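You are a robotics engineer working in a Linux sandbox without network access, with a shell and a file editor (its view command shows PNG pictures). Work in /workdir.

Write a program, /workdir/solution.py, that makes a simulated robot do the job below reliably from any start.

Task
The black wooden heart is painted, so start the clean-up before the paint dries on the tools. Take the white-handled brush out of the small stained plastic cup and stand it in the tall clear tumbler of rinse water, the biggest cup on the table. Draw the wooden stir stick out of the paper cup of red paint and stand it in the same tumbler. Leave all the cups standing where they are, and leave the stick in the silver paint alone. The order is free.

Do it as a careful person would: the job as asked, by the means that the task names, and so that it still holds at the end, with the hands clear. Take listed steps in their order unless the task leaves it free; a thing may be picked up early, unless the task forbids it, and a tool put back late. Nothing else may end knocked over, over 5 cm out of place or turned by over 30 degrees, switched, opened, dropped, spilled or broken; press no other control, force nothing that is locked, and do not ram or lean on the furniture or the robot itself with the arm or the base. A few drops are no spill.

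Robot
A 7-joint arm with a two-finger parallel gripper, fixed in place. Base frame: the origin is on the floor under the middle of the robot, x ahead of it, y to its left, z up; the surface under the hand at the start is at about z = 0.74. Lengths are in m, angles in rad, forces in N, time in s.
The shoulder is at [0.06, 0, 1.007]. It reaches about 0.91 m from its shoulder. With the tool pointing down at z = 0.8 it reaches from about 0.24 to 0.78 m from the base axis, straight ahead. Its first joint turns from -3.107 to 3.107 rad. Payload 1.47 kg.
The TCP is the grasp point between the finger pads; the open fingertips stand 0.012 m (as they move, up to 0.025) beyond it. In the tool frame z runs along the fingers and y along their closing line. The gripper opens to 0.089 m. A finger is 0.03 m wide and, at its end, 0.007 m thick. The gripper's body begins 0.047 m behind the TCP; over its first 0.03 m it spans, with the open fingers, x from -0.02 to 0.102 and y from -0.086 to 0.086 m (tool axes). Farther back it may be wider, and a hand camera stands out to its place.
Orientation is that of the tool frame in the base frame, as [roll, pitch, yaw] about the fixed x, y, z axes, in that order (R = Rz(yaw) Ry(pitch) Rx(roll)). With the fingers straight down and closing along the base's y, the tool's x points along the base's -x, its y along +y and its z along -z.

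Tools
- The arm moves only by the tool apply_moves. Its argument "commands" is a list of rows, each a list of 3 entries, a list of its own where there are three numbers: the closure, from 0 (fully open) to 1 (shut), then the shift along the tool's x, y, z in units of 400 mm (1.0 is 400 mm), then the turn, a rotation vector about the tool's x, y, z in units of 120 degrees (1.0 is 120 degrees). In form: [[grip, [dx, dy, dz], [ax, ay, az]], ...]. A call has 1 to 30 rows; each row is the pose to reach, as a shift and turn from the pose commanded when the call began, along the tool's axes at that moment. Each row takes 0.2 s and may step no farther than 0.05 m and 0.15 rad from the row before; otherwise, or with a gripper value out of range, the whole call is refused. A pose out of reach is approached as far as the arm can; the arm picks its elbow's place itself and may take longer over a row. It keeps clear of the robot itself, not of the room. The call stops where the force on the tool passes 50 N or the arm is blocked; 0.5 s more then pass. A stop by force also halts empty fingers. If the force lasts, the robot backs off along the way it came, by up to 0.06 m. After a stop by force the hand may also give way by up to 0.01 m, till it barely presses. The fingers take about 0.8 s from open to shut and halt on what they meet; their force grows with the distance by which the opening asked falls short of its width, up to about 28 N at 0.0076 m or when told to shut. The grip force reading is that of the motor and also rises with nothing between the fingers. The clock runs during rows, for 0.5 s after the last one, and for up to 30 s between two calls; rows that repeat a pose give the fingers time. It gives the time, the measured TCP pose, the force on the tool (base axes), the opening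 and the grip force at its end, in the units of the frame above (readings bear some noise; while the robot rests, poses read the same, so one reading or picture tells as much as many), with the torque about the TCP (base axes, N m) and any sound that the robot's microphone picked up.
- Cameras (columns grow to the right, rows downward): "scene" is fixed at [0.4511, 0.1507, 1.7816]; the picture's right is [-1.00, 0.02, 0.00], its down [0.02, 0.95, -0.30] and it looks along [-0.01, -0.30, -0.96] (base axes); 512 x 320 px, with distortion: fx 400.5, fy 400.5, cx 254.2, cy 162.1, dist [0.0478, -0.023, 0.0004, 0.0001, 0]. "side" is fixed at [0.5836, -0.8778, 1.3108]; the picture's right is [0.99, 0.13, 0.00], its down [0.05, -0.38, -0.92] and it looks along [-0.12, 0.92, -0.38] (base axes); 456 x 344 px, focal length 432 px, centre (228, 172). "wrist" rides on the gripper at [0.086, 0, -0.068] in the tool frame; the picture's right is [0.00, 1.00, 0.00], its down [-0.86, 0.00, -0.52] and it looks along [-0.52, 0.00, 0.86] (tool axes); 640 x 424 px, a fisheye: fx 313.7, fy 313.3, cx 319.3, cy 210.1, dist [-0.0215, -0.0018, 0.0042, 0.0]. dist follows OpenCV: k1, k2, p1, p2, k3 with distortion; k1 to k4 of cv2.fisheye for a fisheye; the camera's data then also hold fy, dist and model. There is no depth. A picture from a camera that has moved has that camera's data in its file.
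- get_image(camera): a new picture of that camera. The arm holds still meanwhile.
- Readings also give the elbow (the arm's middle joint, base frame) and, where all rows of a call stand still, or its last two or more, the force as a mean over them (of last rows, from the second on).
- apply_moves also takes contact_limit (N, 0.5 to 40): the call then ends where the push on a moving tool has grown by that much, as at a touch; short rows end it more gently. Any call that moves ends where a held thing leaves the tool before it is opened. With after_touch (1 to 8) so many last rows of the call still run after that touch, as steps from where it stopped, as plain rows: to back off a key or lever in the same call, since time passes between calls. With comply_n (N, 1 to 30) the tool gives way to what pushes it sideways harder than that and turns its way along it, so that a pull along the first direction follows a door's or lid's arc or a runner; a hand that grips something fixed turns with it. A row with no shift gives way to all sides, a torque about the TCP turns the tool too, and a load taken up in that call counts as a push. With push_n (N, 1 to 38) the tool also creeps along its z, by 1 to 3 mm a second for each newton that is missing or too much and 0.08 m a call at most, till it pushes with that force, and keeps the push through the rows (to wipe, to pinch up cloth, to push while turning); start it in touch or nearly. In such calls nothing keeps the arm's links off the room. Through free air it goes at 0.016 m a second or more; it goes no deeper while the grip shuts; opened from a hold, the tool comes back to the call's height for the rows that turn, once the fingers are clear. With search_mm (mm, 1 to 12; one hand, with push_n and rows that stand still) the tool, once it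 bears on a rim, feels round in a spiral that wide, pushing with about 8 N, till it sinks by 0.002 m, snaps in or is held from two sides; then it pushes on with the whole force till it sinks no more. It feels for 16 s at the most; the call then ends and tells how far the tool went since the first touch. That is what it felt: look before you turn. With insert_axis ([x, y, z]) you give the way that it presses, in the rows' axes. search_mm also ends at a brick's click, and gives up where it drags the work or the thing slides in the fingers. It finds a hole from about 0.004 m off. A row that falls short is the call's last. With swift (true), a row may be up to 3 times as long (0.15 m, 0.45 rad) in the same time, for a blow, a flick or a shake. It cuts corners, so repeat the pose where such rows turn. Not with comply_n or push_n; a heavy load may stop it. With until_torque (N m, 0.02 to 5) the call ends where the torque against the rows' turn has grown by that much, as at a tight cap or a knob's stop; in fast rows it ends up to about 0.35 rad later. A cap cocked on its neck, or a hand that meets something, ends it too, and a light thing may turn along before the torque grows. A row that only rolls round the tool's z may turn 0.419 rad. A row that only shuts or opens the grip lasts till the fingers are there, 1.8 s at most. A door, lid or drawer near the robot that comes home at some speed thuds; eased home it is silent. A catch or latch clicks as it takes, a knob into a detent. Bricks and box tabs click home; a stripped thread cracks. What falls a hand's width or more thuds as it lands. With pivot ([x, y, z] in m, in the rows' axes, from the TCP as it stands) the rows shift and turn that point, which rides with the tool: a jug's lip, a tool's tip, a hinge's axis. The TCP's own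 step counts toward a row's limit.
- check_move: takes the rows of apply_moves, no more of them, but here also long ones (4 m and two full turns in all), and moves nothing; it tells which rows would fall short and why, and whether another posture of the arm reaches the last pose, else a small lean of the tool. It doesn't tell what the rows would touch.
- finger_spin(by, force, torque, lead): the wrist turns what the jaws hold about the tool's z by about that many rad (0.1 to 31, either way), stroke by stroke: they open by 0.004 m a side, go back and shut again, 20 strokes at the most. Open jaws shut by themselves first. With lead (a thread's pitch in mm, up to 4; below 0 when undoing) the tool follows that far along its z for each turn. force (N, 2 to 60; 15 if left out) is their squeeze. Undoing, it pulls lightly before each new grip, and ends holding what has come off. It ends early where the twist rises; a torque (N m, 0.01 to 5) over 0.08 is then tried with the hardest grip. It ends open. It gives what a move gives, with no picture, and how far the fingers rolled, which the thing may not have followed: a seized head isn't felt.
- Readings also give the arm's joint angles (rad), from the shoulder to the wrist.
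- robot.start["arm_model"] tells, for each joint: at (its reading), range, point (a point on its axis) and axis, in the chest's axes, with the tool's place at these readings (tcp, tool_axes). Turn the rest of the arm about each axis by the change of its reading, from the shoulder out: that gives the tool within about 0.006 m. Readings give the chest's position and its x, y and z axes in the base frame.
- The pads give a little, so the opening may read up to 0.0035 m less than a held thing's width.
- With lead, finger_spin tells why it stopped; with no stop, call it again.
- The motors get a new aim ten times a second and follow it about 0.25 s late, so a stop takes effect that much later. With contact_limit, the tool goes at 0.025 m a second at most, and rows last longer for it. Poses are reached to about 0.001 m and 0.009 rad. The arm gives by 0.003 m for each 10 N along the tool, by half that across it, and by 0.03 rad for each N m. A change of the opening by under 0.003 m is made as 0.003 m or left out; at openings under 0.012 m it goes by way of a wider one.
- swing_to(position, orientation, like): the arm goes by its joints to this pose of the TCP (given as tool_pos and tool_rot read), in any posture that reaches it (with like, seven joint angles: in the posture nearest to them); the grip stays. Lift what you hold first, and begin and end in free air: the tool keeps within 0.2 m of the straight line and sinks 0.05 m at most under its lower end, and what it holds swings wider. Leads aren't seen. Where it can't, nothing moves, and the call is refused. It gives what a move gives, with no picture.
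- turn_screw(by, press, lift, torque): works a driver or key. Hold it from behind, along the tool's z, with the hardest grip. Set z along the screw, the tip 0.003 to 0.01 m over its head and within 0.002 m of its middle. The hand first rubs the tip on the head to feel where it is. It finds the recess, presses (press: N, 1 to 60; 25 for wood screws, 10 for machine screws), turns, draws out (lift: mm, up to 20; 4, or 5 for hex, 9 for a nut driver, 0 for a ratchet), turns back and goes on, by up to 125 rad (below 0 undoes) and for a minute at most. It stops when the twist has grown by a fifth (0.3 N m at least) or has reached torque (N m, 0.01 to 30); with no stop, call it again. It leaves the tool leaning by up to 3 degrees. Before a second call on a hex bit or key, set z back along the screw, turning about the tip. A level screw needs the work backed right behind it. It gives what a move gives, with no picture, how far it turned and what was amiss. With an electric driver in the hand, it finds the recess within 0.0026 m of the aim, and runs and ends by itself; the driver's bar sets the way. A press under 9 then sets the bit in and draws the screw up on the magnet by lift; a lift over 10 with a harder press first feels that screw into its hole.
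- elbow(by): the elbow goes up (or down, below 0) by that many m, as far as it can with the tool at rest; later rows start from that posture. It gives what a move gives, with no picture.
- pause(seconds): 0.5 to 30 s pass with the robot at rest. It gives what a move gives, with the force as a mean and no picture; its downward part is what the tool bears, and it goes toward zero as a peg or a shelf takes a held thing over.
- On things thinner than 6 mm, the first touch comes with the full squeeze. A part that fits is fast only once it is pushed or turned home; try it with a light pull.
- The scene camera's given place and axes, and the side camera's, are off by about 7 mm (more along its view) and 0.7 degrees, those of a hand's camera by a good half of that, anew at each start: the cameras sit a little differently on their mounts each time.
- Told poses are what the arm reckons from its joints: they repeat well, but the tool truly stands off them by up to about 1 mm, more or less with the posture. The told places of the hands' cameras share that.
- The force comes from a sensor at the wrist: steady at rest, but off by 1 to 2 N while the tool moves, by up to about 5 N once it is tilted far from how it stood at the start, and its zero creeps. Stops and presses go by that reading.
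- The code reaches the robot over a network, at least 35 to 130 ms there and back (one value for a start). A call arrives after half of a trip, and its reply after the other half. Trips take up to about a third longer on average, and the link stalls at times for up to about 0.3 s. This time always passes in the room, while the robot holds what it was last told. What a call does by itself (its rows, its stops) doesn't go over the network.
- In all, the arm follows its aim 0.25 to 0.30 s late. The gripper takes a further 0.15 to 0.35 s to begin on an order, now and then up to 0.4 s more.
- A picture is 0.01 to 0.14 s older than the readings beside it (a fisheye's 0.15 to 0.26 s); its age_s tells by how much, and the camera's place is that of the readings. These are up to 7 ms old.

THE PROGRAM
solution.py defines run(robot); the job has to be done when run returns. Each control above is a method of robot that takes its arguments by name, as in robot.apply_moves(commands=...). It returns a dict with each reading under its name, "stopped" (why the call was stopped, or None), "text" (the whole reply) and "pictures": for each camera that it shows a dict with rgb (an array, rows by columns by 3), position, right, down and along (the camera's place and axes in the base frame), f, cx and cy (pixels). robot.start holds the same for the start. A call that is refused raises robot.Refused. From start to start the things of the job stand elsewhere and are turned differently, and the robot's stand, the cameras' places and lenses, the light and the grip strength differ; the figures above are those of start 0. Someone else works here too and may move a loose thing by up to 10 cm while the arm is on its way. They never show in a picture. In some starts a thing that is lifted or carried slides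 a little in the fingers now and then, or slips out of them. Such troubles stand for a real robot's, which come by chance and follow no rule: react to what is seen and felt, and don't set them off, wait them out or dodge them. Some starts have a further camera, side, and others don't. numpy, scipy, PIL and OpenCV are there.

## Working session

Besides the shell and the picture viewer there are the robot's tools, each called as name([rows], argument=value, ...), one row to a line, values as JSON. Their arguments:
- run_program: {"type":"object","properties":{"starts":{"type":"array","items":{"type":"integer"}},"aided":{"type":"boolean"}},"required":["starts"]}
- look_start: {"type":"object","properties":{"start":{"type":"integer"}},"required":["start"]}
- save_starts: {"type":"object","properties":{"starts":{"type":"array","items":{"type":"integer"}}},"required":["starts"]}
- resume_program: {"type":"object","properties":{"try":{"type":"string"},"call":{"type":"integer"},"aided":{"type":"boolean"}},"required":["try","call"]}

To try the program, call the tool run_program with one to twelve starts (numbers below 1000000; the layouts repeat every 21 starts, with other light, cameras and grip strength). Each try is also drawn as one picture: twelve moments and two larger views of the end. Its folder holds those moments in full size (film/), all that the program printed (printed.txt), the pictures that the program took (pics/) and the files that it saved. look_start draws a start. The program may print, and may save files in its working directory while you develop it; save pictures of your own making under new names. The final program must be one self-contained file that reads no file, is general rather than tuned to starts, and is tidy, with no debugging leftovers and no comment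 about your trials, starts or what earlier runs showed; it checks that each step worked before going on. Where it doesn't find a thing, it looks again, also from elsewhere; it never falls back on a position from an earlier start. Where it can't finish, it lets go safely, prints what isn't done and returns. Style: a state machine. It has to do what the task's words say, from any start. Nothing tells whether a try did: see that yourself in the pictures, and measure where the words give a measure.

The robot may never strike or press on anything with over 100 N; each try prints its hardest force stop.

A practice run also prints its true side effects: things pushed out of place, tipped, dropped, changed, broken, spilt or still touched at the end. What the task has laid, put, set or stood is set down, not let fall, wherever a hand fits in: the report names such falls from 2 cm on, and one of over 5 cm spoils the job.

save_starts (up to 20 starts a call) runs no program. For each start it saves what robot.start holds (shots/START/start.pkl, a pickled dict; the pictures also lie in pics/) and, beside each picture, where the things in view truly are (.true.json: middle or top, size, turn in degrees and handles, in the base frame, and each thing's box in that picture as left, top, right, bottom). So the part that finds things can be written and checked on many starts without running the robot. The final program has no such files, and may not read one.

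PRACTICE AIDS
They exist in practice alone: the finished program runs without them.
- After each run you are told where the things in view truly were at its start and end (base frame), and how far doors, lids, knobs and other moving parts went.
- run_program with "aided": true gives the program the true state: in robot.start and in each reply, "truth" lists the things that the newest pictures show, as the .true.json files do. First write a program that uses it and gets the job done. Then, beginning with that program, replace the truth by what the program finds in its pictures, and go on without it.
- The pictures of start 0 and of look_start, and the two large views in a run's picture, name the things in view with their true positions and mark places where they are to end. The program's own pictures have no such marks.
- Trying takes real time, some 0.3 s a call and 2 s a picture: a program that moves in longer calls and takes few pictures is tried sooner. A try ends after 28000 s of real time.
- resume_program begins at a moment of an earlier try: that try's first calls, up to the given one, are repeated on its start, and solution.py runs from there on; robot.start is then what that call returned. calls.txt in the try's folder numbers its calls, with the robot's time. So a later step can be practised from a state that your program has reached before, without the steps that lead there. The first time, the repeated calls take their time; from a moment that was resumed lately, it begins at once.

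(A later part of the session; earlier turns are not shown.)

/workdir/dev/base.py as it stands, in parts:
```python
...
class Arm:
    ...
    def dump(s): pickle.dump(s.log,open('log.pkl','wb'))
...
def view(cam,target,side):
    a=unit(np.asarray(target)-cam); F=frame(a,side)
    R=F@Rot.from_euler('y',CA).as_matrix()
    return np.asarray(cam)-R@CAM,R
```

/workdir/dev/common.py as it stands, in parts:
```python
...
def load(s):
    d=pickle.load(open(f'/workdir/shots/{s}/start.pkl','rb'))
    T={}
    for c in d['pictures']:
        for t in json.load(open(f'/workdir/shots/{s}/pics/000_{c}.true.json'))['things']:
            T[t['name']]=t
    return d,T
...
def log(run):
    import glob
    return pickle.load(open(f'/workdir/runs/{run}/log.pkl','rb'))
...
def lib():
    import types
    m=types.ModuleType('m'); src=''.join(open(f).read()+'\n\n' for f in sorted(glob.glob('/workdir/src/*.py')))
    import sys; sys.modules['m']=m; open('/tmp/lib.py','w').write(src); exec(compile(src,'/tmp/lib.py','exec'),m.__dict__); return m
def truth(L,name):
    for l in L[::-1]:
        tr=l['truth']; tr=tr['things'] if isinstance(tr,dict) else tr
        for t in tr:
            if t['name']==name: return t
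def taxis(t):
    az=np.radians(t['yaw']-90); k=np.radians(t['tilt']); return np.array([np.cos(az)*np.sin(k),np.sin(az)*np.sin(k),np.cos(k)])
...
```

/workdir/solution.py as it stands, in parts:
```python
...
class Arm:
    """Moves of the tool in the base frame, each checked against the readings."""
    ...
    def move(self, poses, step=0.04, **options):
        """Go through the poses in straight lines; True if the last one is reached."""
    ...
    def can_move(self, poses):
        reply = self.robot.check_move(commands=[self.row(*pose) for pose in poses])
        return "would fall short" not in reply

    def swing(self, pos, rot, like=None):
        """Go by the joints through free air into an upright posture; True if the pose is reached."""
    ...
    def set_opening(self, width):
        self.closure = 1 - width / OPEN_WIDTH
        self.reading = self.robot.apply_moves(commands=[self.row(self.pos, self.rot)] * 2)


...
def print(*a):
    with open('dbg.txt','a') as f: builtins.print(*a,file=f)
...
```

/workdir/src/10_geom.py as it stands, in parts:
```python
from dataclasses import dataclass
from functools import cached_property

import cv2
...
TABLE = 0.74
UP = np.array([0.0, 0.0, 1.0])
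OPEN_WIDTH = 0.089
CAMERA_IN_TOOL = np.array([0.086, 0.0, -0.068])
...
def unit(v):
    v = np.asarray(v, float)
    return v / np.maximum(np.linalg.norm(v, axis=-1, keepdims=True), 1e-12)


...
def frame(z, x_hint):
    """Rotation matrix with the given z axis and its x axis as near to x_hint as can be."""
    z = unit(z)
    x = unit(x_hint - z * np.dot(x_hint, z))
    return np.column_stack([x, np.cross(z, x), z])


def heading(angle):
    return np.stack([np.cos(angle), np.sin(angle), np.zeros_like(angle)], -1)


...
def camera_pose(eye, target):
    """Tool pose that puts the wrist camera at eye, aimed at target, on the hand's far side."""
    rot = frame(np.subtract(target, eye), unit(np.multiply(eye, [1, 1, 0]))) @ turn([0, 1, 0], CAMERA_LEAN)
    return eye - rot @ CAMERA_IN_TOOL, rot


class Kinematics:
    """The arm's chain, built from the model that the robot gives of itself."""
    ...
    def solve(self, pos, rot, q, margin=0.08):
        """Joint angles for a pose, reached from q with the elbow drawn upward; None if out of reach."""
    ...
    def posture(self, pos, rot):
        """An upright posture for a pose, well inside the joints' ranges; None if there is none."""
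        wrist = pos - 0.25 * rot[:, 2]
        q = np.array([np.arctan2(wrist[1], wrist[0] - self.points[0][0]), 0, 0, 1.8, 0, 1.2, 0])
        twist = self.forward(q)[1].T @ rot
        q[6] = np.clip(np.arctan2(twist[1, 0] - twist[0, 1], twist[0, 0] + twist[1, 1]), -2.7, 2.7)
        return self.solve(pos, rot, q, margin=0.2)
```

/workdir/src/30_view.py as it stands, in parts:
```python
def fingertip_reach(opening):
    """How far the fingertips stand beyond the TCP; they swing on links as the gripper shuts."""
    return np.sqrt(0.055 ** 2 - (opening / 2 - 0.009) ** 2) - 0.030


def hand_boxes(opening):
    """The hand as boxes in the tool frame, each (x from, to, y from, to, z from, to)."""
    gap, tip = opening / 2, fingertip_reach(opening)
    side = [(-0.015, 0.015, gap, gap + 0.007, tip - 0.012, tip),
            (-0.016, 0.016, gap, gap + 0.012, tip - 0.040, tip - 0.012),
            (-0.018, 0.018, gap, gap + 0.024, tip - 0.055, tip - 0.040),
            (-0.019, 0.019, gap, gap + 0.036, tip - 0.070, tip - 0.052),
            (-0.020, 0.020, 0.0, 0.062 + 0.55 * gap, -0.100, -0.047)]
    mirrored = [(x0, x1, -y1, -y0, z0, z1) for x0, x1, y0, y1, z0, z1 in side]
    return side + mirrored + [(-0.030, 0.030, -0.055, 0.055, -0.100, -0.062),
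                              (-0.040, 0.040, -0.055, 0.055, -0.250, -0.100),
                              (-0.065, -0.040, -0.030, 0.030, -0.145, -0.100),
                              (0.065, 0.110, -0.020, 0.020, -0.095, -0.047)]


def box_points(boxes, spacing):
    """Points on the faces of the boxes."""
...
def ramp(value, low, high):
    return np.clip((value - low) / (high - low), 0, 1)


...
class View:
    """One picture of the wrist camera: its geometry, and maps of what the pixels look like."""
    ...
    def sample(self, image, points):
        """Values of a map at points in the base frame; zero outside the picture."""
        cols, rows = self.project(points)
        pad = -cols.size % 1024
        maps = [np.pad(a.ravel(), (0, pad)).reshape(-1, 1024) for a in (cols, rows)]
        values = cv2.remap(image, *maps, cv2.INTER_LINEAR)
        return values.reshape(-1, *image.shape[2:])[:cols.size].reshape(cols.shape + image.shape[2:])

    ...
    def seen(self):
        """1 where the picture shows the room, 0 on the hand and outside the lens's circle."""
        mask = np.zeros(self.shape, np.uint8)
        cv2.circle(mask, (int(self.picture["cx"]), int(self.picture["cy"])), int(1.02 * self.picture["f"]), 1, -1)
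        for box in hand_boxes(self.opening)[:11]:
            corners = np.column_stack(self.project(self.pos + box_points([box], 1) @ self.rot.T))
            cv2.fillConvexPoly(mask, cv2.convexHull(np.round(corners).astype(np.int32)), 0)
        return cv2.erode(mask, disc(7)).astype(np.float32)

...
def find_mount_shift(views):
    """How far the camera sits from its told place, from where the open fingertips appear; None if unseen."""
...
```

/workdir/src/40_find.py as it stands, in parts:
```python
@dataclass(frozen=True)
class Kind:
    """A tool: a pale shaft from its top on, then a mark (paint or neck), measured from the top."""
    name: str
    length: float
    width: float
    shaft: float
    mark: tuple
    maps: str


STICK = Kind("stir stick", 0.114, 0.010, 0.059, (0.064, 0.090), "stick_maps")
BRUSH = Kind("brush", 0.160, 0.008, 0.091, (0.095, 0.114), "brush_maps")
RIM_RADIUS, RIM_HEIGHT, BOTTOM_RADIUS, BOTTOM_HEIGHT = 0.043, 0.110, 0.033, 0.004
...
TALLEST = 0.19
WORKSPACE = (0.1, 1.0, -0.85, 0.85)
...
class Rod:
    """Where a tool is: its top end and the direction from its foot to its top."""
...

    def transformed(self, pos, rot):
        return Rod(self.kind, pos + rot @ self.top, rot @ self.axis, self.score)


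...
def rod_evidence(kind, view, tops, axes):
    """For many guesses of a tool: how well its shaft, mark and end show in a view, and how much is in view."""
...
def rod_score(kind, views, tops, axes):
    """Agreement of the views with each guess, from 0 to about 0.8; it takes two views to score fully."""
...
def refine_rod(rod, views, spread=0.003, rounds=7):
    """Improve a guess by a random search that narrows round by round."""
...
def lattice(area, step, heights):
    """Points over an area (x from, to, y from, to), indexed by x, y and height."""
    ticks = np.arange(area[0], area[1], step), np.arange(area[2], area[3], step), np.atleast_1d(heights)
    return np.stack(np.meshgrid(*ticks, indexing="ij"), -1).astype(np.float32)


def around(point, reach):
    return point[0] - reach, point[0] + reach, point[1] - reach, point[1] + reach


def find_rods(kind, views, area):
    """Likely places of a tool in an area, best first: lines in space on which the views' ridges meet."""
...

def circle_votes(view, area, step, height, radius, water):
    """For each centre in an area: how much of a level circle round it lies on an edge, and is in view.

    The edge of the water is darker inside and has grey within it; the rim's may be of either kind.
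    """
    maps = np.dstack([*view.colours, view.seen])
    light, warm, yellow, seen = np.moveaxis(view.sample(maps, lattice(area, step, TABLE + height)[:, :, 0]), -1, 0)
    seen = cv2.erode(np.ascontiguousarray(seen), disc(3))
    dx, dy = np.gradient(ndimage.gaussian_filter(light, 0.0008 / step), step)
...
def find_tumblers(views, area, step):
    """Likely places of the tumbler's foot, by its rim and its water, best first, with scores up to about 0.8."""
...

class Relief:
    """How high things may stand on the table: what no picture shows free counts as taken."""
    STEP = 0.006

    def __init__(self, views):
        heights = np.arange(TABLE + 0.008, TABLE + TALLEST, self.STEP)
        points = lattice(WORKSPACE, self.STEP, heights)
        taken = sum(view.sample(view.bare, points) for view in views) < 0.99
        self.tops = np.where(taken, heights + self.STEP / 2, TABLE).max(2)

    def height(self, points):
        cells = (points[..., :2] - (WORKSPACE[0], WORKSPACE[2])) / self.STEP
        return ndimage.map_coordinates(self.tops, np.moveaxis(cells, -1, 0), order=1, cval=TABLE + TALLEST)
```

View /workdir/v/a.png

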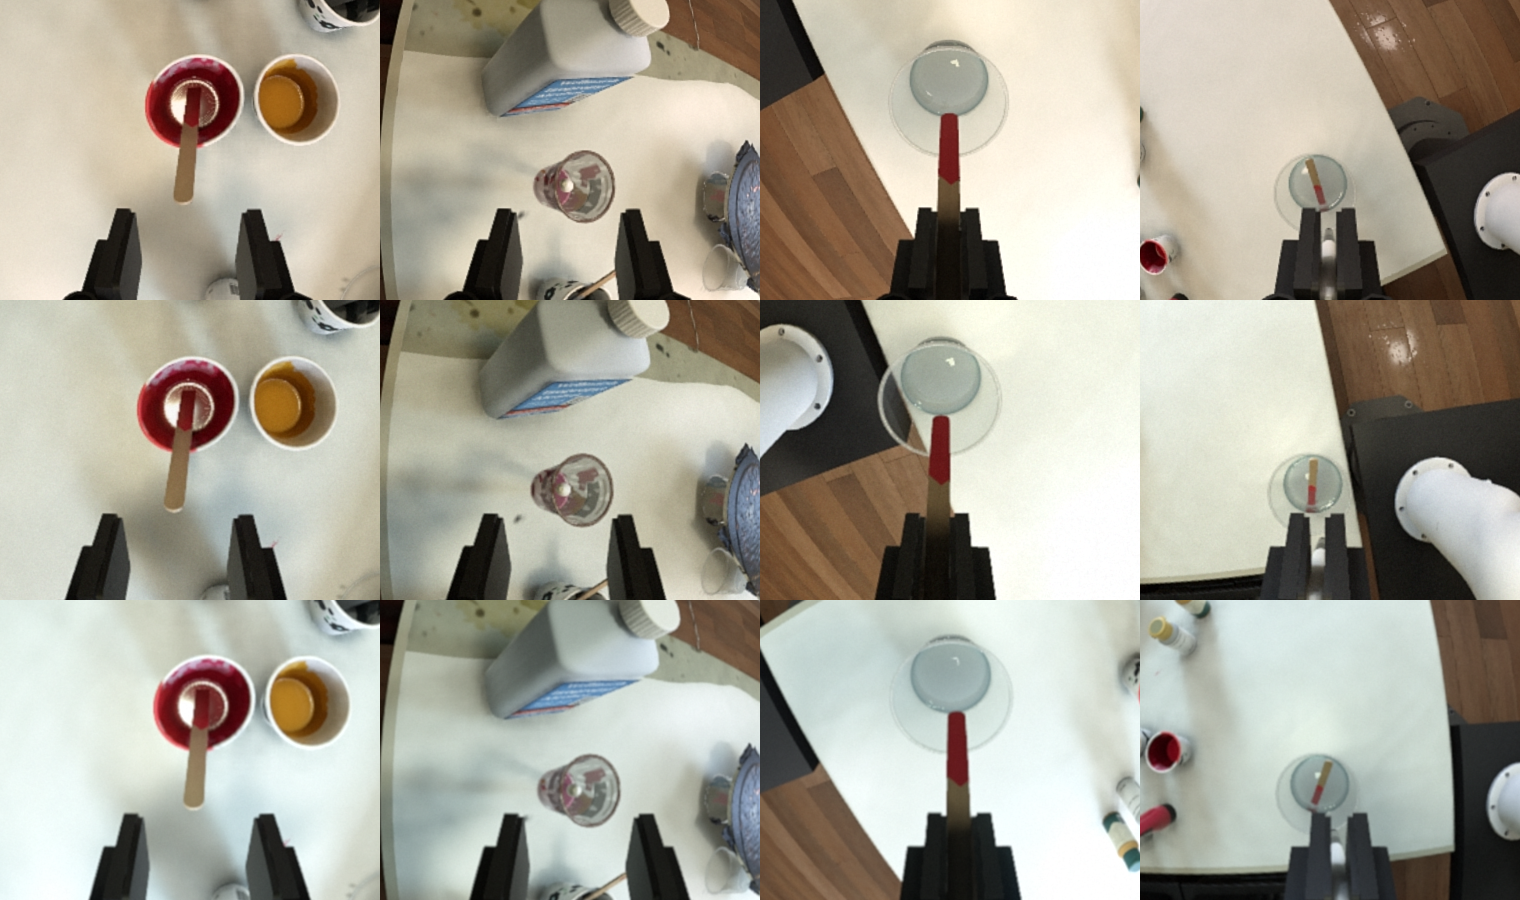

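```bash
cd /workdir && python3 - <<'EOF'
import re
p='src/30_view.py'; s=open(p).read()
s=s.replace("""        for box in hand_boxes(self.opening)[:11]:""","""        mask[int(0.92 * self.shape[0]):] = 0
        for box in hand_boxes(self.opening)[:11]:""")
s=s.replace("""                              (0.065, 0.110, -0.020, 0.020, -0.095, -0.047)]""","""                              (-0.075, 0.075, -0.075, 0.075, -0.300, -0.200),
                              (0.065, 0.110, -0.020, 0.020, -0.095, -0.047)]""")
s=s.replace('"""The hand as boxes','"""The hand, wrist and camera as boxes')
open(p,'w').write(s)

p='src/40_find.py'; s=open(p).read()
s=s[:s.index('class Relief:')]
s=s.replace('''    maps: str

''','''    maps: str
    flat: bool

''').replace('"stick_maps")','"stick_maps", True)').replace('"brush_maps")','"brush_maps", False)')
s=s.replace('''    def transformed(self, pos, rot):
        return Rod(self.kind, pos + rot @ self.top, rot @ self.axis, self.score)
''','''    def line(self):
        return self.point(np.linspace(0, self.kind.length, 25))

    def transformed(self, pos, rot=np.eye(3)):
        return Rod(self.kind, pos + rot @ self.top, rot @ self.axis, self.score)

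    def stands_in(self, tumbler):
        offset = self.foot - tumbler
        return np.hypot(*offset[:2]) < RIM_RADIUS + 0.005 and offset[2] < 0.03 and self.axis[2] > 0.6
''')
s=s.replace('''def circle_votes(''','''def find_rod(kind, views, area, guess=None):
    """The tool in an area, or None; a look-alike without the tool's mark doesn't count."""
    rods = find_rods(kind, views, area) + ([refine_rod(guess, views)] if guess else [])
    for rod in sorted(rods, key=lambda rod: -rod.score):
        marks = [rod_evidence(kind, view, rod.top[None], rod.axis[None])[1][0] for view in views]
        if rod.score > 0.4 and max(marks) > 0.5:
            return rod
    return None


def find_shift(rod, view):
    """The level shift of a tool that fits one picture best, and how well it fits."""
    shifts = lattice(around((0, 0), 0.024), 0.001, 0).reshape(-1, 3)
    scores = 1.9 * rod_score(rod.kind, [view], rod.top + shifts, np.tile(rod.axis, (len(shifts), 1)))
    best = np.argmax(scores - 3 * np.linalg.norm(shifts, axis=1))
    return shifts[best], scores[best]


def circle_votes(''')
s+='''class Relief:
    """How high things may stand on the table: what no picture shows free counts as taken."""
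    STEP = 0.006

    def __init__(self, views):
        heights = np.arange(TABLE + 0.008, TABLE + TALLEST, self.STEP)
        points = lattice(WORKSPACE, self.STEP, heights)
        taken = sum(view.sample(view.bare, points) for view in views) < 0.99
        self.cells = points[:, :, 0, :2]
        self.tops = np.where(taken, heights + self.STEP / 2, TABLE).max(2)

    def level(self, points, radius, height):
        """Set the height round the points."""
        for point in points:
            self.tops[np.linalg.norm(self.cells - point[:2], axis=-1) < radius] = height

    def crowding(self, points):
        """How many of each row of points reach into, or near to, what may stand there."""
        cells = (points[..., :2] - self.cells[0, 0]) / self.STEP
        tops = ndimage.map_coordinates(self.tops, np.moveaxis(cells, -1, 0), order=1, cval=TABLE + TALLEST)
        return ramp(tops - points[..., 2], -0.01, 0.02).sum(-1)
'''
open(p,'w').write(s)
EOF
cat > src/50_plan.py <<'EOF'
GRASP_OPENING, RELEASE_OPENING = 0.036, 0.022
GRIP_DEPTH = 0.015
TRAVEL_HEIGHT = TABLE + TALLEST + 0.08


@dataclass
class Pick:
    """The tool's rotation and its places for taking a tool, in the order in which they are passed."""
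    rot: np.ndarray
    hover: np.ndarray
    check: np.ndarray
    ready: np.ndarray
    grasp: np.ndarray
    drawn: np.ndarray
    lifted: np.ndarray


@dataclass
class Place:
    """The tool's rotation and its places for standing a held tool in the tumbler."""
    rot: np.ndarray
    check: np.ndarray
    hover: np.ndarray
    entry: np.ndarray
    down: np.ndarray


def at_height(pos, height):
    return np.array([pos[0], pos[1], height])


def carry_height(kind):
    return TABLE + TALLEST + kind.length - GRIP_DEPTH


def euler_grid(order, *degrees):
    """All combinations of the angles, as rotation matrices and as rows of radians."""
    angles = np.radians(np.stack(np.meshgrid(*degrees, indexing="ij"), -1).reshape(-1, len(degrees)))
    return Rotation.from_euler(order, angles).as_matrix(), angles


def placed(points, positions, rots):
    return positions[:, None] + points @ rots.transpose(0, 2, 1)


def strain(kin, positions, rots):
    """Cost of poses for the arm: a tilted hand, a low camera, and the wrist very near or very far."""
    span = np.linalg.norm(positions - 0.25 * rots[:, :, 2] - kin.points[0], axis=1)
    tilt = np.arccos(np.clip(-rots[:, 2, 2], -1, 1))
    return (tilt / 0.8) ** 2 - 0.5 * rots[:, 2, 0] + 3 * ramp(span, 0.64, 0.73) ** 2 + 3 * ramp(-span, -0.3, -0.2) ** 2


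def reachable(kin, positions, rot):
    """Whether the arm can pass through the places in one upright posture."""
    q = kin.posture(positions[0], rot)
    for pos in positions[1:]:
        q = None if q is None else kin.solve(pos, rot, q)
    return q is not None


def pick_options(rod, relief, kin):
    """Ways to take a tool by its clean end, best first.

    The fingers close across the tool, slanted against it and spun round it. A flat tool is taken by its edges.
    """
    spins = (0, 180) if rod.kind.flat else np.arange(0, 360, 15)
    rots, angles = euler_grid("ZYZ", spins, np.arange(180, 271, 5), (0, 180))
    rots, slant = frame(rod.axis, UP) @ rots, angles[:, 1] - np.pi
    forward, grip = rots[:, :, 2], rod.point(GRIP_DEPTH)
    tips = box_points(hand_boxes(rod.kind.width)[:6:5], 1)
    sunk = np.maximum(TABLE + 0.0005 - grip[2] - (rots[:, 2] @ tips.T).min(1), 0)
    grasps = grip - forward * (sunk / np.maximum(-forward[:, 2], 0.1))[:, None]
    hand = box_points(hand_boxes(GRASP_OPENING), 0.012)
    points = placed(hand, grasps, rots)
    lifts = grasps * (1, 1, 0) + carry_height(rod.kind) * UP
    cost = (strain(kin, grasps, rots) + strain(kin, lifts, rots)) / 2 + (slant / 0.8) ** 2
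    cost += 0.05 * (relief.crowding(points) + relief.crowding(points - 0.05 * forward[:, None]))
    overlap = fingertip_reach(0.01) * np.abs(np.sin(slant)) - np.linalg.norm(grasps - grip, axis=1)
    usable = (forward[:, 2] < -0.4) & (points[..., 2].min(1) > TABLE - 0.001)
    for k in np.argsort(cost)[usable[np.argsort(cost)]][:60]:
        rot, grasp = rots[k], grasps[k]
        ready = check = grasp - 0.05 * rot[:, 2]
        if unit(ready + rot @ CAMERA_IN_TOOL - rod.top) @ rod.axis > 0.9:
            check = ready + 0.06 * rot[:, 1] * np.copysign(1, rot[2, 1]) + 0.01 * UP
        drawn = grasp + 0.075 * unit(UP + rod.axis * rod.axis[2])
        pick = Pick(rot, at_height(check, TRAVEL_HEIGHT), check, ready, grasp, drawn,
                    at_height(drawn, carry_height(rod.kind)))
        if reachable(kin, [pick.hover, check, grasp, pick.lifted], rot):
            yield pick


def wall_gap(points, tumbler):
    """How far points that come straight down stay from the tumbler's wall; below 0 never."""
    radius = np.linalg.norm(points[..., :2] - tumbler[:2], axis=-1)
    height = points[..., 2] - TABLE
    inner = BOTTOM_RADIUS + (RIM_RADIUS - BOTTOM_RADIUS) * ramp(height, 0, RIM_HEIGHT)
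    return np.hypot(np.maximum(np.maximum(inner - radius, radius - RIM_RADIUS), 0), np.maximum(height - RIM_HEIGHT, 0))


def place_options(held, tumbler, taken, relief, kin, rot_now):
    """Ways to stand a held tool (given in the tool frame) in the tumbler beside the taken points, best first."""
    leans, angles = euler_grid("ZYZ", np.arange(0, 360, 30), (6, 14, 22, 30), np.arange(0, 360, 30))
    rots = leans @ frame(held.axis, np.array([0.0, 1.0, 0.0])).T
    axes = leans[:, :, 2]
    feet = tumbler + BOTTOM_HEIGHT * UP - 0.045 * axes * (1, 1, 0)
    cost = strain(kin, feet - rots @ held.foot, rots) + (angles[:, 1] / 0.55) ** 2
    cost += 0.15 * (3 - (rots * rot_now).sum((1, 2)))
    offsets = np.vstack([np.zeros(3), 0.008 * heading(np.arange(6) * np.pi / 3), 0.016 * heading(np.arange(12) * np.pi / 6)])
    best = np.repeat(np.argsort(cost)[:150], len(offsets))
    rots, cost, feet = rots[best], cost[best], feet[best] + np.tile(offsets, (150, 1))
    downs = feet - rots @ held.foot
    hand = box_points(hand_boxes(RELEASE_OPENING), 0.012)
    points, lines = placed(hand, downs, rots), placed(held.line(), downs, rots)
    hand_gap = wall_gap(points, tumbler).min(1)
    rod_gap = wall_gap(lines, tumbler).min(1) - held.kind.width / 2
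    cost += 3 * ramp(-hand_gap, -0.016, 0) ** 2 + 3 * ramp(-rod_gap, -0.018, 0) ** 2 + 0.02 * relief.crowding(points)
    for point in taken:
        nearest = np.linalg.norm(lines[..., :2] - point[:2], axis=-1).min(1)
        cost = cost + 12 / len(taken) * ramp(-nearest, -0.02, -0.005)
    usable = (hand_gap > 0.005) & (rod_gap > 0.003) & (points[..., 2].min(1) > TABLE + 0.01)
    sight = np.array([-np.sin(0.4), 0, np.cos(0.4)])
    for k in np.argsort(cost)[usable[np.argsort(cost)]][:200]:
        rot, down = rots[k], downs[k]
        hover = at_height(down, carry_height(held.kind))
        eye, ray = hover + rot @ CAMERA_IN_TOOL, rot @ sight
        aim = eye + ray * (TABLE + RIM_HEIGHT / 2 - eye[2]) / ray[2]
        check = hover + (tumbler - aim) * (1, 1, 0)
        if ray[2] < -0.5 and reachable(kin, [check, hover, down], rot):
            yield Place(rot, check, hover, down + (RIM_HEIGHT + 0.015) * UP, down)
EOF
cat > src/60_job.py <<'EOF'
class State(Enum):
    SURVEY = auto()
    CHOOSE = auto()
    LOCATE = auto()
    APPROACH = auto()
    GRASP = auto()
    DRAW = auto()
    CARRY = auto()
    LOWER = auto()
    RELEASE = auto()
    CONFIRM = auto()
    PUT_BACK = auto()
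    FINISHED = auto()


# Camera stations over the table: bearing from the robot (degrees), distance of the camera and of its aim.
STATIONS = [[(0, 0.45, 0.36), (10, 0.73, 0.70), (-15, 0.74, 0.70), (-40, 0.57, 0.52)],
            [(-35, 0.74, 0.72), (-65, 0.62, 0.58), (-45, 0.42, 0.30)],
            [(35, 0.42, 0.30), (60, 0.60, 0.55), (32, 0.72, 0.70)]]
STATION_HEIGHT, CLOSE_HEIGHT = TABLE + 0.47, TABLE + 0.38
LIMITS = {State.SURVEY: 5, State.LOCATE: 8, State.GRASP: 5, State.CARRY: 14}


class Job:
    """The state machine: each state is a method that returns the next state."""

    def __init__(self, robot):
        self.robot, self.arm = robot, Arm(robot)
        self.todo, self.done = [STICK, BRUSH], []
        self.visits = Counter()
        self.mount_shift = None
        self.views, self.rods, self.tumbler = [], {}, None
        self.pick = self.place = self.held = None
        self.touches = []

    kind = property(lambda self: self.todo[0])

    def run(self):
        state = State.SURVEY
        while state is not State.FINISHED:
            self.visits[state] += 1
            if self.visits[state] > LIMITS.get(state, 40):
                state = self.give_up("too many attempts")
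            else:
                state = getattr(self, state.name.lower())()
        self.rise()
        for kind in (STICK, BRUSH):
            print(f"The {kind.name} stands in the tumbler." if kind in self.done
                  else f"NOT DONE: the {kind.name} is not seen standing in the tumbler.")

    # States

    def survey(self):
        """Look over the table, from more and more places, till the tumbler and the tool in turn are found."""
        self.views = []
        if not self.held:
            self.rise()
            self.arm.set_opening(OPEN_WIDTH)
        for stations in STATIONS:
            for bearing, distance, aim in stations:
                outward = heading(np.radians(bearing))
                self.look_from(distance * outward + STATION_HEIGHT * UP, aim * outward + TABLE * UP)
            if not self.views:
                continue
            self.calibrate()
            foot, score = find_tumblers(self.views, WORKSPACE, 0.002)[0]
            self.tumbler = foot if score > 0.28 else None
            if self.held and self.tumbler is not None:
                return State.CARRY
            for kind in self.todo:
                self.rods[kind] = find_rod(kind, self.views, WORKSPACE)
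            if self.tumbler is not None and self.rods[self.kind]:
                return State.LOCATE
        return self.give_up("the tumbler is not found" if self.tumbler is None else "it is not found")

    def choose(self):
        """Turn to the next tool."""
        self.visits.clear()
        if not self.todo:
            return State.FINISHED
        return State.LOCATE if self.tumbler is not None and self.rods.get(self.kind) else State.SURVEY

    def locate(self):
        """Measure the tool from close by, from both sides of the plane that it leans in."""
        guess = self.rods[self.kind]
        if guess.stands_in(self.tumbler):
            return State.CONFIRM
        views = self.inspect(guess.middle, guess.axis, (110, -110))
        rod = find_rod(self.kind, views, around(guess.middle, 0.16), guess) if views else None
        if rod is None:
            return State.SURVEY
        self.rods[self.kind] = rod
        return State.LOCATE if np.linalg.norm(rod.top - guess.top) > 0.02 else State.APPROACH

    def approach(self):
        """Bring the open fingers before the tool's end and see that it is still there."""
        arm, rod = self.arm, self.rods[self.kind]
        relief = Relief(self.views)
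        relief.level(rod.line(), 0.02, TABLE)
        relief.level([self.tumbler], RIM_RADIUS + 0.01, TABLE + RIM_HEIGHT + 0.01)
        for pick in islice(pick_options(rod, relief, arm.kin), 5):
            way = [(pos, pick.rot) for pos in (pick.check, pick.ready, pick.grasp, pick.drawn, pick.lifted)]
            if self.travel(pick.hover, pick.rot) and arm.can_move(way):
                break
        else:
            return self.give_up("it is out of reach")
        arm.set_opening(GRASP_OPENING)
        if not arm.move(way[:1]):
            return State.LOCATE
        shift, score = find_shift(rod, self.look())
        if score < 0.25 or np.linalg.norm(shift) > 0.01:
            return State.LOCATE
        across = pick.rot[:, 1] * (shift @ pick.rot[:, 1])
        self.pick, self.rods[self.kind] = pick.shifted(across), rod.transformed(across)
        return State.GRASP

    def grasp(self):
        """Slip the fingers round the tool's end, shut them and feel that it is between them."""
        arm, pick = self.arm, self.pick
        if arm.move([(pick.ready, pick.rot)], step=0.025) and arm.move([(pick.grasp, pick.rot)], step=0.012):
            arm.set_opening(0)
            if self.is_holding():
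                self.held = self.rods[self.kind].transformed(-arm.rot.T @ arm.pos, arm.rot.T)
                return State.DRAW
            arm.set_opening(GRASP_OPENING)
        arm.move([(pick.ready, pick.rot)], step=0.02)
        return State.LOCATE

    def draw(self):
        """Draw the tool out, clear of its cup's rim, and lift it over everything on the table."""
        arm, pick = self.arm, self.pick
        if arm.move([(pick.drawn, pick.rot)], step=0.012):
            arm.move([(pick.lifted, pick.rot)], step=0.03)
        self.touches = []
        return State.CARRY if self.is_holding() else self.lost()

    def carry(self):
        """Bring the tool over the tumbler and see that the tumbler is still there."""
        arm = self.arm
        self.rise()
        relief = Relief(self.views)
        relief.level([self.tumbler], RIM_RADIUS + 0.03, TABLE)
        taken = [p for kind in self.done for p in self.rods[kind].line()[::2]] + self.touches
        for place in islice(place_options(self.held, self.tumbler, taken, relief, arm.kin, arm.rot), 8):
            way = [(pos, place.rot) for pos in (place.check, place.hover, place.down)]
            arrived = arm.move(way[:1]) if arm.can_move(way) else False
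            if not arrived and self.is_holding():
                arrived = self.travel(*way[0]) and arm.can_move(way[1:])
            if not self.is_holding():
                return self.lost()
            if arrived:
                break
        else:
            return self.give_up("the tumbler is out of reach")
        foot, score = find_tumblers([self.look()], around(self.tumbler, 0.17), 0.001)[0]
        if score < 0.35:
            return State.SURVEY
        shift = self.tumbler_is_at(foot)
        self.place = place.shifted(shift)
        return State.CARRY if np.linalg.norm(shift) > 0.012 else State.LOWER

    def lower(self):
        """Lower the tool into the tumbler by touch, till it stands on the bottom."""
        arm, place = self.arm, self.place
        placed_well = arm.move([(place.hover, place.rot), (place.entry, place.rot)], step=0.03) and self.sees_tumbler()
        if placed_well:
            if arm.move([(place.down + 0.02 * UP, place.rot)], step=0.005, contact_limit=2.5):
                arm.move([(place.down - 0.008 * UP, place.rot)], step=0.002, contact_limit=2.5)
            foot = self.held.transformed(arm.pos, arm.rot).foot
            short = foot[2] - TABLE - BOTTOM_HEIGHT
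            again = any(abs(foot[2] - touch[2]) < 0.003 for touch in self.touches)
            self.touches.append(foot)
            placed_well = (short < 0.015 or (again and short < 0.04)) and self.sees_tumbler()
        if not self.is_holding():
            return self.lost()
        return State.RELEASE if placed_well else State.CARRY

    def release(self):
        """Open just wide enough to free the tool, and leave straight upward."""
        arm = self.arm
        arm.set_opening(RELEASE_OPENING)
        self.rods[self.kind], self.held = self.held.transformed(arm.pos, arm.rot), None
        arm.move([(arm.pos + 0.06 * UP, arm.rot)], step=0.012)
        return State.CONFIRM

    def confirm(self):
        """See from three sides that the tool stands in the tumbler."""
        views = self.inspect(self.tumbler + RIM_HEIGHT / 2 * UP, self.rods[self.kind].axis, (60, 180, -60))
        if not views:
            return State.SURVEY
        area = around(self.tumbler, 0.17)
        foot, score = find_tumblers(views, area, 0.001)[0]
        rod = find_rod(self.kind, views, area)
        if score < 0.28 or rod is None:
            return State.SURVEY
        self.tumbler_is_at(foot)
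        self.rods[self.kind] = rod
        if not rod.stands_in(self.tumbler):
            return State.LOCATE
        self.done.append(self.todo.pop(0))
        return State.CHOOSE

    def put_back(self):
        """Return the held tool to where it came from and let go of it there."""
        arm, pick = self.arm, self.pick
        self.travel(pick.lifted, pick.rot)
        arm.move([(pick.drawn, pick.rot), (pick.grasp, pick.rot)], step=0.004, contact_limit=2.5)
        arm.set_opening(GRASP_OPENING)
        arm.move([(arm.pos - 0.05 * arm.rot[:, 2], arm.rot)], step=0.02)
        self.held = None
        return State.CHOOSE

    # Transitions shared by several states

    def lost(self):
        """The tool has left the fingers: it has to be found anew."""
        print(f"The {self.kind.name} slipped out of the fingers; looking for it.")
        self.held = None
        return State.SURVEY

    def give_up(self, reason):
        print(f"Leaving the {self.todo.pop(0).name}: {reason}.")
        return State.PUT_BACK if self.held else State.CHOOSE

    # Moving and looking

    def is_holding(self):
        return self.arm.width > 0.0007

    def rise(self):
        arm = self.arm
        height = carry_height(self.held.kind) if self.held else TRAVEL_HEIGHT
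        if arm.pos[2] < height - 0.005:
            arm.move([(at_height(arm.pos, height), arm.rot)], step=0.03)

    def travel(self, pos, rot):
        """Go to a pose high over the table."""
        self.rise()
        return self.arm.swing(pos, rot)

    def look(self):
        picture = self.robot.get_image(camera="wrist")["pictures"]["wrist"]
        shift = np.zeros(3) if self.mount_shift is None else self.mount_shift
        return View(picture, self.arm.pos, self.arm.rot, self.arm.width, shift)

    def look_from(self, eye, target):
        """Add a picture from the eye's place, or from nearer the robot if the arm doesn't reach that far."""
        for back in (0, 0.04, 0.08, 0.12, 0.16):
            pose = camera_pose(eye - back * unit(eye * (1, 1, 0)), target)
            if self.travel(*pose):
                self.views.append(self.look())
                return

    def inspect(self, target, lean, bearings):
        """Close pictures of a target from bearings (degrees) counted from a direction; none if fewer than two."""
        count = len(self.views)
        eyes = [at_height(target, CLOSE_HEIGHT) + 0.1 * heading(np.arctan2(lean[1], lean[0]) + np.radians(bearing))
                for bearing in bearings]
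        for eye in sorted(eyes, key=lambda eye: np.linalg.norm(eye - self.arm.pos)):
            self.look_from(eye, target)
        return self.views[count:] if len(self.views) > count + 1 else []

    def calibrate(self):
        """Correct the camera's place by where the open fingertips show in the pictures."""
        if self.mount_shift is None and not self.held:
            self.mount_shift = find_mount_shift(self.views)
            if self.mount_shift is not None:
                self.views = [View(v.picture, v.pos, v.rot, v.opening, self.mount_shift) for v in self.views]

    def tumbler_is_at(self, foot):
        """Note a new place of the tumbler and of what stands in it; gives the shift."""
        shift, self.tumbler = foot - self.tumbler, foot
        for kind in self.done:
            self.rods[kind] = self.rods[kind].transformed(shift)
        return shift

    def sees_tumbler(self):
        self.look()
        return True


def run(robot):
    Job(robot).run()
EOF
python3 - <<'EOF'
p='/workdir/src/50_plan.py'; s=open(p).read()
s=s.replace('''@dataclass
class Pick:
    """The tool's rotation and its places for taking a tool, in the order in which they are passed."""
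    rot: np.ndarray
''','''@dataclass
class Way:
    """Places of the hand, all with one rotation."""
    rot: np.ndarray

    def shifted(self, shift):
        return replace(self, **{name: pos + shift for name, pos in vars(self).items() if name != "rot"})


@dataclass
class Pick(Way):
    """The way to take a tool, in the order in which its places are passed."""
''').replace('''class Place:
    """The tool's rotation and its places for standing a held tool in the tumbler."""
    rot: np.ndarray
''','''class Place(Way):
    """The way to stand a held tool in the tumbler."""
''')
open(p,'w').write(s)
p='/workdir/src/10_geom.py'; s=open(p).read()
s=s.replace('''from dataclasses import dataclass
from functools import cached_property
''','''from collections import Counter
from dataclasses import dataclass, replace
from enum import Enum, auto
from functools import cached_property
from itertools import islice
''')
open(p,'w').write(s)
EOF
cat > dev/shim.py <<'EOF'
import pickle, builtins, time, traceback
np.set_printoptions(suppress=True,precision=4,linewidth=200)
def dbg(*a):
    with open('dbg.txt','a') as f: builtins.print(*a,file=f)
NAMES={STICK:'red stir stick',BRUSH:'art brush'}
class Spy:
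    def __init__(s,r): s.r=r; s.start=r.start; s.Refused=r.Refused; s.T={}; s.last=r.start; s.upd(r.start); s.n=0
    def upd(s,rep):
        tr=rep.get('truth')
        if tr is None: return []
        tr=tr['things'] if isinstance(tr,dict) else tr
        s.T.update({t['name']:t for t in tr}); return tr
    def __getattr__(s,n):
        f=getattr(s.r,n)
        def g(**k):
            s.n+=1
            try: rep=f(**k)
            except s.Refused as e: dbg('    REFUSED',n,str(e)[:200]); raise
            if n=='check_move':
                if 'would fall short' in rep: dbg('    check:',rep['text'][:300])
            elif n=='get_image': s.now=s.upd(rep)
            else:
                s.last=rep
                dbg('    #%d'%s.n,n[:5],rep['time_s'],rep['tool_pos'],np.round(rep['joint angles'],1).tolist(),rep['grip_width'],rep['ft_force'],(rep['stopped'] or '')[:110],rep.get('sound',''))
            return rep
        return g
def tpose(t,kind):
    az=np.radians(t['yaw']-90); k=np.radians(t['tilt']); u=np.array([np.cos(az)*np.sin(k),np.sin(az)*np.sin(k),np.cos(k)])
    return np.array(t['centre']),u
def run(robot):
    spy=Spy(robot); LOG=[]; G=globals()
    class J(Job):
        def look(s):
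            v=Job.look(s); p=dict(v.picture); p.update(truth=spy.now,tool=(v.pos,v.rot),grip=v.opening,tag=s.tag,kind=s.todo[0].name,shift=s.mount_shift,tumbler=s.tumbler,
                 held=None if not s.held else (s.held.top,s.held.axis),rod=None if not s.rods.get(s.kind) else (s.rods[s.kind].top,s.rods[s.kind].axis)); LOG.append(p)
            if s.held:
                t=[t for t in spy.now if t['name']==NAMES[s.kind]]
                if t: dbg('   inhand middle true',v.rot.T@(t[0]['centre']-v.pos),'est',s.held.middle)
            return v
    for st in State:
        if st is State.FINISHED: continue
        def mk(n):
            def f(s):
                s.tag=n; dbg('==',n,s.todo[0].name if s.todo else '',spy.last['time_s'])
                if 'HOOK' in G:
                    r=HOOK(s,n,spy)
                    if r: return r
                r=getattr(Job,n)(s)
                if n=='approach' and s.pick: dbg('   pick z',s.pick.rot[:,2],'x',s.pick.rot[:,0],'slant',np.degrees(np.arccos(-s.pick.rot[:,2]@s.rods[s.kind].axis)).round() if s.todo and s.rods.get(s.kind) else '')
                if n=='carry' and s.place and s.held: dbg('   place z',s.place.rot[:,2],'x',s.place.rot[:,0],'axis',s.place.rot@s.held.axis,'foot',s.place.down+s.place.rot@s.held.foot-s.tumbler)
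                return r
            return f
        setattr(J,st.name.lower(),mk(st.name.lower()))
    def wrap(name,show):
        f=G[name]
        def g(*a,**k):
            t0=time.time(); r=f(*a,**k); dbg('  ',name,'%.1fs'%(time.time()-t0),show(r,*a)); return r
        G[name]=g
    def err(r):
        t=spy.T.get(NAMES[r.kind]); return '%.2f mid %s ax %s'%(r.score,r.middle.round(3),r.axis.round(2))+(' err %s'%(r.middle-t['centre']) if t else '')
    wrap('find_rods',lambda r,*a:[round(float(x.score),2) for x in r[:4]])
    wrap('find_rod',lambda r,*a:(a[0].name,err(r) if r else None))
    wrap('find_shift',lambda r,*a:r)
    wrap('find_mount_shift',lambda r,*a:r)
    wrap('find_tumblers',lambda r,*a:([round(x[1],2) for x in r],r[0][0],r[0][0][:2]-spy.T['rinse cup']['centre'][:2] if 'rinse cup' in spy.T else ''))
    try: J(spy).run()
    except Exception: dbg(traceback.format_exc()); print('CRASH')
    pickle.dump(LOG,open('log.pkl','wb'))
EOF
cat > dev/build.py <<'EOF'
import glob,sys
src='\n\n'.join(open(f).read() for f in sorted(glob.glob('/workdir/src/*.py')))
src=src.replace('"""\n\n\nfrom coll','"""\nfrom coll')
for extra in sys.argv[1:]: src+='\n\n'+open('/workdir/dev/%s.py'%extra).read()
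open('/workdir/solution.py','w').write(src); compile(src,'s','exec')
EOF
cat > dev/e.py <<'EOF'
from common import *
import time
m=lib()
for s in (2,17,4,9,11,14,16,20):
    L=log('006_start%d'%s); kin=m.Kinematics(load(s)[0])
    V=[m.View(l,*l['tool'],l['grip']) for l in L]
    sh=m.find_mount_shift(V[:4])
    V=[m.View(l,*l['tool'],l['grip'],sh) for l in L]
    T=np.array(truth(L,'rinse cup')['centre']);T[2]=0.74; taken=[]
    for k,n in ((m.STICK,'red stir stick'),(m.BRUSH,'art brush')):
        t=truth(L,n); u=taxis(t); rod=m.Rod(k,t['centre']+u*k.length/2,u)
        t0=time.time(); R=m.Relief(V); R.level(rod.line(),0.02,0.74); p=next(m.pick_options(rod,R,kin)); t1=time.time()
        held=rod.transformed(-p.rot.T@p.grasp,p.rot.T); R.level([T],0.07,0.74)
        q=next(m.place_options(held,T,taken,R,kin,p.rot)); t2=time.time()
        print(s,k.name[:5],p.grasp.round(2),'z',p.rot[:,2].round(2),'x',p.rot[:,0].round(2),round(np.degrees(np.arccos(-p.rot[:,2]@u))),'| T',T[:2],'z',q.rot[:,2].round(2),'x',q.rot[:,0].round(2),'ax',(q.rot@held.axis).round(2),(q.down+q.rot@held.foot-T).round(3)[:2],(q.check-q.hover).round(2)[:2],'%.1f %.1f'%(t1-t0,t2-t1))
        a=m.unit(q.rot@held.axis*[1,1,0]); taken=list(m.Rod(k,T+a*0.038+[0,0,0.095],m.unit(a*0.6+[0,0,0.8])).line()[::2])
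EOF
cd dev && python3 e.py
```

```text
2 stir  [ 0.62 -0.18  0.82] z [ 0.12  0.34 -0.93] x [0.32 0.88 0.36] 15 | T [ 0.294 -0.139] z [-0.08 -0.14 -0.99] x [ 0.49  0.86 -0.16] ax [-0.05 -0.09  0.99] [0.002 0.004] [0.04 0.08] 0.9 0.9
2 brush [ 0.87 -0.03  0.87] z [ 0.62 -0.25 -0.75] x [0.75 0.48 0.46] 40 | T [ 0.294 -0.139] z [-0.32  0.47 -0.82] x [-0.38  0.73  0.57] ax [0.   0.1  0.99] [-0.014  0.003] [ 0.08 -0.11] 0.8 0.8
17 stir  [ 0.57 -0.23  0.82] z [ 0.12  0.34 -0.93] x [0.32 0.88 0.36] 15 | T [ 0.408 -0.625] z [ 0.09 -0.21 -0.97] x [ 0.02  0.98 -0.21] ax [-0.09 -0.05  0.99] [0.012 0.002] [-0.02  0.1 ] 0.8 0.9
17 brush [ 0.82 -0.08  0.87] z [ 0.48 -0.33 -0.81] x [0.84 0.43 0.32] 30 | T [ 0.408 -0.625] z [ 0.34 -0.25 -0.91] x [ 0.8  -0.43  0.42] ax [ 0.1  -0.    0.99] [ 0.003 -0.014] [-0.06  0.06] 0.7 0.7
4 stir  [ 0.57 -0.18  0.82] z [ 0.12  0.34 -0.93] x [0.32 0.88 0.36] 15 | T [ 0.229 -0.063] z [-0.22 -0.03 -0.97] x [ 0.84  0.51 -0.21] ax [ 0.   -0.1   0.99] [-0.004  0.012] [0.1  0.03] 0.7 0.6
4 brush [ 0.82 -0.03  0.87] z [ 0.48 -0.33 -0.81] x [0.84 0.43 0.32] 30 | T [ 0.229 -0.063] z [-0.39 -0.17 -0.91] x [-0.77 -0.47  0.42] ax [-0.05 -0.09  0.99] [-0.014  0.004] [0.08 0.03] 0.7 0.8
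9 stir  [ 0.57 -0.13  0.82] z [ 0.12  0.34 -0.93] x [0.32 0.88 0.36] 15 | T [ 0.266 -0.061] z [-0.22 -0.03 -0.97] x [ 0.84  0.51 -0.21] ax [ 0.   -0.1   0.99] [-0.004  0.012] [0.1  0.03] 0.7 0.8
9 brush [0.82 0.02 0.87] z [ 0.49 -0.17 -0.85] x [0.72 0.63 0.29] 35 | T [ 0.266 -0.061] z [-0.45 -0.21 -0.87] x [-0.74 -0.46  0.5 ] ax [-0.05 -0.09  0.99] [-0.014  0.004] [0.1  0.04] 0.7 0.6
11 stir  [ 0.57 -0.13  0.82] z [ 0.12  0.34 -0.93] x [0.32 0.88 0.36] 15 | T [ 0.285 -0.042] z [-0.14 -0.08 -0.99] x [ 0.86  0.49 -0.16] ax [-0.09 -0.05  0.99] [0.004 0.002] [0.08 0.04] 0.8 0.9
11 brush [0.82 0.02 0.87] z [ 0.49 -0.17 -0.85] x [0.72 0.63 0.29] 35 | T [ 0.285 -0.042] z [-0.04  0.5  -0.87] x [0.03 0.87 0.5 ] ax [0.05 0.09 0.99] [-0.01  0.01] [ 0.02 -0.11] 0.7 0.9
14 stir  [ 0.62 -0.18  0.82] z [ 0.12  0.34 -0.93] x [0.32 0.88 0.36] 15 | T [ 0.427 -0.066] z [-0.14 -0.08 -0.99] x [ 0.86  0.49 -0.16] ax [-0.09 -0.05  0.99] [0.004 0.002] [0.08 0.04] 0.8 0.6
14 brush [ 0.87 -0.03  0.87] z [ 0.62 -0.25 -0.75] x [0.75 0.48 0.46] 40 | T [ 0.427 -0.066] z [-0.04  0.57 -0.82] x [0.03 0.82 0.57] ax [0.05 0.09 0.99] [-0.01  0.01] [ 0.02 -0.14] 0.7 0.6
16 stir  [ 0.57 -0.23  0.82] z [ 0.12  0.34 -0.93] x [0.32 0.88 0.36] 15 | T [ 0.321 -0.151] z [-0.08 -0.14 -0.99] x [ 0.49  0.86 -0.16] ax [-0.05 -0.09  0.99] [0.002 0.004] [0.04 0.08] 0.7 0.9
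16 brush [ 0.82 -0.08  0.87] z [ 0.48 -0.33 -0.81] x [0.84 0.43 0.32] 30 | T [ 0.321 -0.151] z [ 0.35  0.2  -0.91] x [0.79 0.46 0.41] ax [0.09 0.05 0.99] [ 0.01 -0.01] [-0.07 -0.03] 0.7 0.7
20 stir  [ 0.57 -0.13  0.82] z [ 0.12  0.34 -0.93] x [0.32 0.88 0.36] 15 | T [ 0.296 -0.009] z [-0.14 -0.08 -0.99] x [ 0.86  0.49 -0.16] ax [-0.09 -0.05  0.99] [0.004 0.002] [0.08 0.04] 0.7 0.6
20 brush [0.82 0.02 0.87] z [ 0.49 -0.17 -0.85] x [0.72 0.63 0.29] 35 | T [ 0.296 -0.009] z [-0.04  0.5  -0.87] x [0.03 0.87 0.5 ] ax [0.05 0.09 0.99] [-0.01  0.01] [ 0.02 -0.11] 0.8 0.8
```

```bash
cd /workdir && python3 dev/build.py shim && wc -l solution.py
```

```text
1009 solution.py
```

run_program(starts=[2,4], aided=true)

```text
start 2: the program ran to its end; ended at 102 s after 67 calls; force stops 0; side effects: none; picture: runs/007_start2/film.png
truly, at the start (base frame, m): art brush middle [0.872, -0.067, 0.814], turned 179.0 degrees; rinse cup middle [0.294, -0.139, 0.795], turned 117.0 degrees; red stir stick middle [0.627, -0.154, 0.791], turned -20.0 degrees; gold paint flip lid middle [0.582, -0.354, 0.836], turned to -0.0 degrees (shut 0.0, open 150.0); gold paint cap middle [0.582, -0.354, 0.824], turned -1.0 degrees
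truly, at the end (base frame, m): art brush middle [0.872, -0.067, 0.814], turned 179.0 degrees; rinse cup middle [0.294, -0.139, 0.795], turned 117.0 degrees; red stir stick middle [0.291, -0.137, 0.79], turned -86.0 degrees; alcohol bottle cap middle [0.963, -0.06, 0.902], turned -77.0 degrees; texture paste tube middle [0.73, -0.011, 0.837], turned 169.0 degrees; silver stir stick middle [0.782, -0.096, 0.791], turned 87.0 degrees; alcohol bottle middle [0.963, -0.06, 0.823], turned -77.0 degrees; stained cup middle [0.872, -0.092, 0.771], turned -21.0 degrees; silver paint cup middle [0.764, -0.095, 0.768], turned -14.0 degrees; red paint tube middle [0.673, -0.04, 0.83], turned 173.0 degrees; tube cap middle [0.73, -0.011, 0.754], turned 169.0 degrees; gold paint cup middle [0.697, -0.158, 0.768], turned -10.0 degrees; tube cap middle [0.673, -0.04, 0.751], turned 173.0 degrees; red paint cup middle [0.635, -0.139, 0.768], turned -6.0 degrees; pearl paint flip lid middle [0.607, -0.298, 0.836], turned to -0.0 degrees (shut 0.0, open 150.0); pearl paint cap middle [0.607, -0.298, 0.824], turned -5.0 degrees
truly, parts that move: gold paint flip lid turns from 0 (shut) to 150 (open) degrees: -0 at the start, -0 to -0 on the way, -0 at the end; pearl paint flip lid turns from 0 (shut) to 150 (open) degrees: -0 at the start, -0 to -0 on the way, -0 at the end
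Leaving the stir stick: it is not found.
Leaving the brush: it is out of reach.
NOT DONE: the stir stick is not seen standing in the tumbler.
NOT DONE: the brush is not seen standing in the tumbler.

start 4: the program ran to its end; ended at 92 s after 65 calls; force stops 0; side effects: none; picture: runs/007_start4/film.png
truly, at the start (base frame, m): art brush middle [0.822, -0.067, 0.814], turned 179.0 degrees; rinse cup middle [0.229, -0.063, 0.795], turned 163.0 degrees; red stir stick middle [0.577, -0.154, 0.791], turned -20.0 degrees; tote lid middle [0.525, 0.445, 0.886], turned -90.0 degrees; storage tote middle [0.525, 0.445, 0.737], turned -90.0 degrees
truly, at the end (base frame, m): art brush middle [0.822, -0.068, 0.814], turned 175.0 degrees; rinse cup middle [0.229, -0.063, 0.795], turned 163.0 degrees; red stir stick middle [0.577, -0.154, 0.791], turned -21.0 degrees; alcohol bottle cap middle [0.913, -0.06, 0.902], turned -77.0 degrees; texture paste tube middle [0.68, -0.011, 0.837], turned 169.0 degrees; alcohol bottle middle [0.913, -0.06, 0.823], turned -77.0 degrees; silver stir stick middle [0.732, -0.096, 0.791], turned 87.0 degrees; stained cup middle [0.821, -0.093, 0.771], turned -21.0 degrees; silver paint cup middle [0.714, -0.095, 0.768], turned -14.0 degrees; red paint tube middle [0.623, -0.04, 0.83], turned 173.0 degrees; tube cap middle [0.68, -0.011, 0.754], turned 169.0 degrees; gold paint cup middle [0.647, -0.158, 0.768], turned -10.0 degrees; tube cap middle [0.623, -0.04, 0.751], turned 173.0 degrees; red paint cup middle [0.585, -0.138, 0.768], turned -6.0 degrees; pearl paint flip lid middle [0.557, -0.298, 0.836], turned to -0.0 degrees (shut 0.0, open 150.0); pearl paint cap middle [0.557, -0.298, 0.824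], turned -5.0 degrees
truly, parts that move: pearl paint flip lid turns from 0 (shut) to 150 (open) degrees: -0 at the start, -0 to -0 on the way, -0 at the end; gold paint flip lid turns from 0 (shut) to 150 (open) degrees: -0 at the start, -0 to -0 on the way, -0 at the end
Leaving the stir stick: the tumbler is out of reach.
Leaving the brush: the tumbler is out of reach.
NOT DONE: the stir stick is not seen standing in the tumbler.
NOT DONE: the brush is not seen standing in the tumbler.
```

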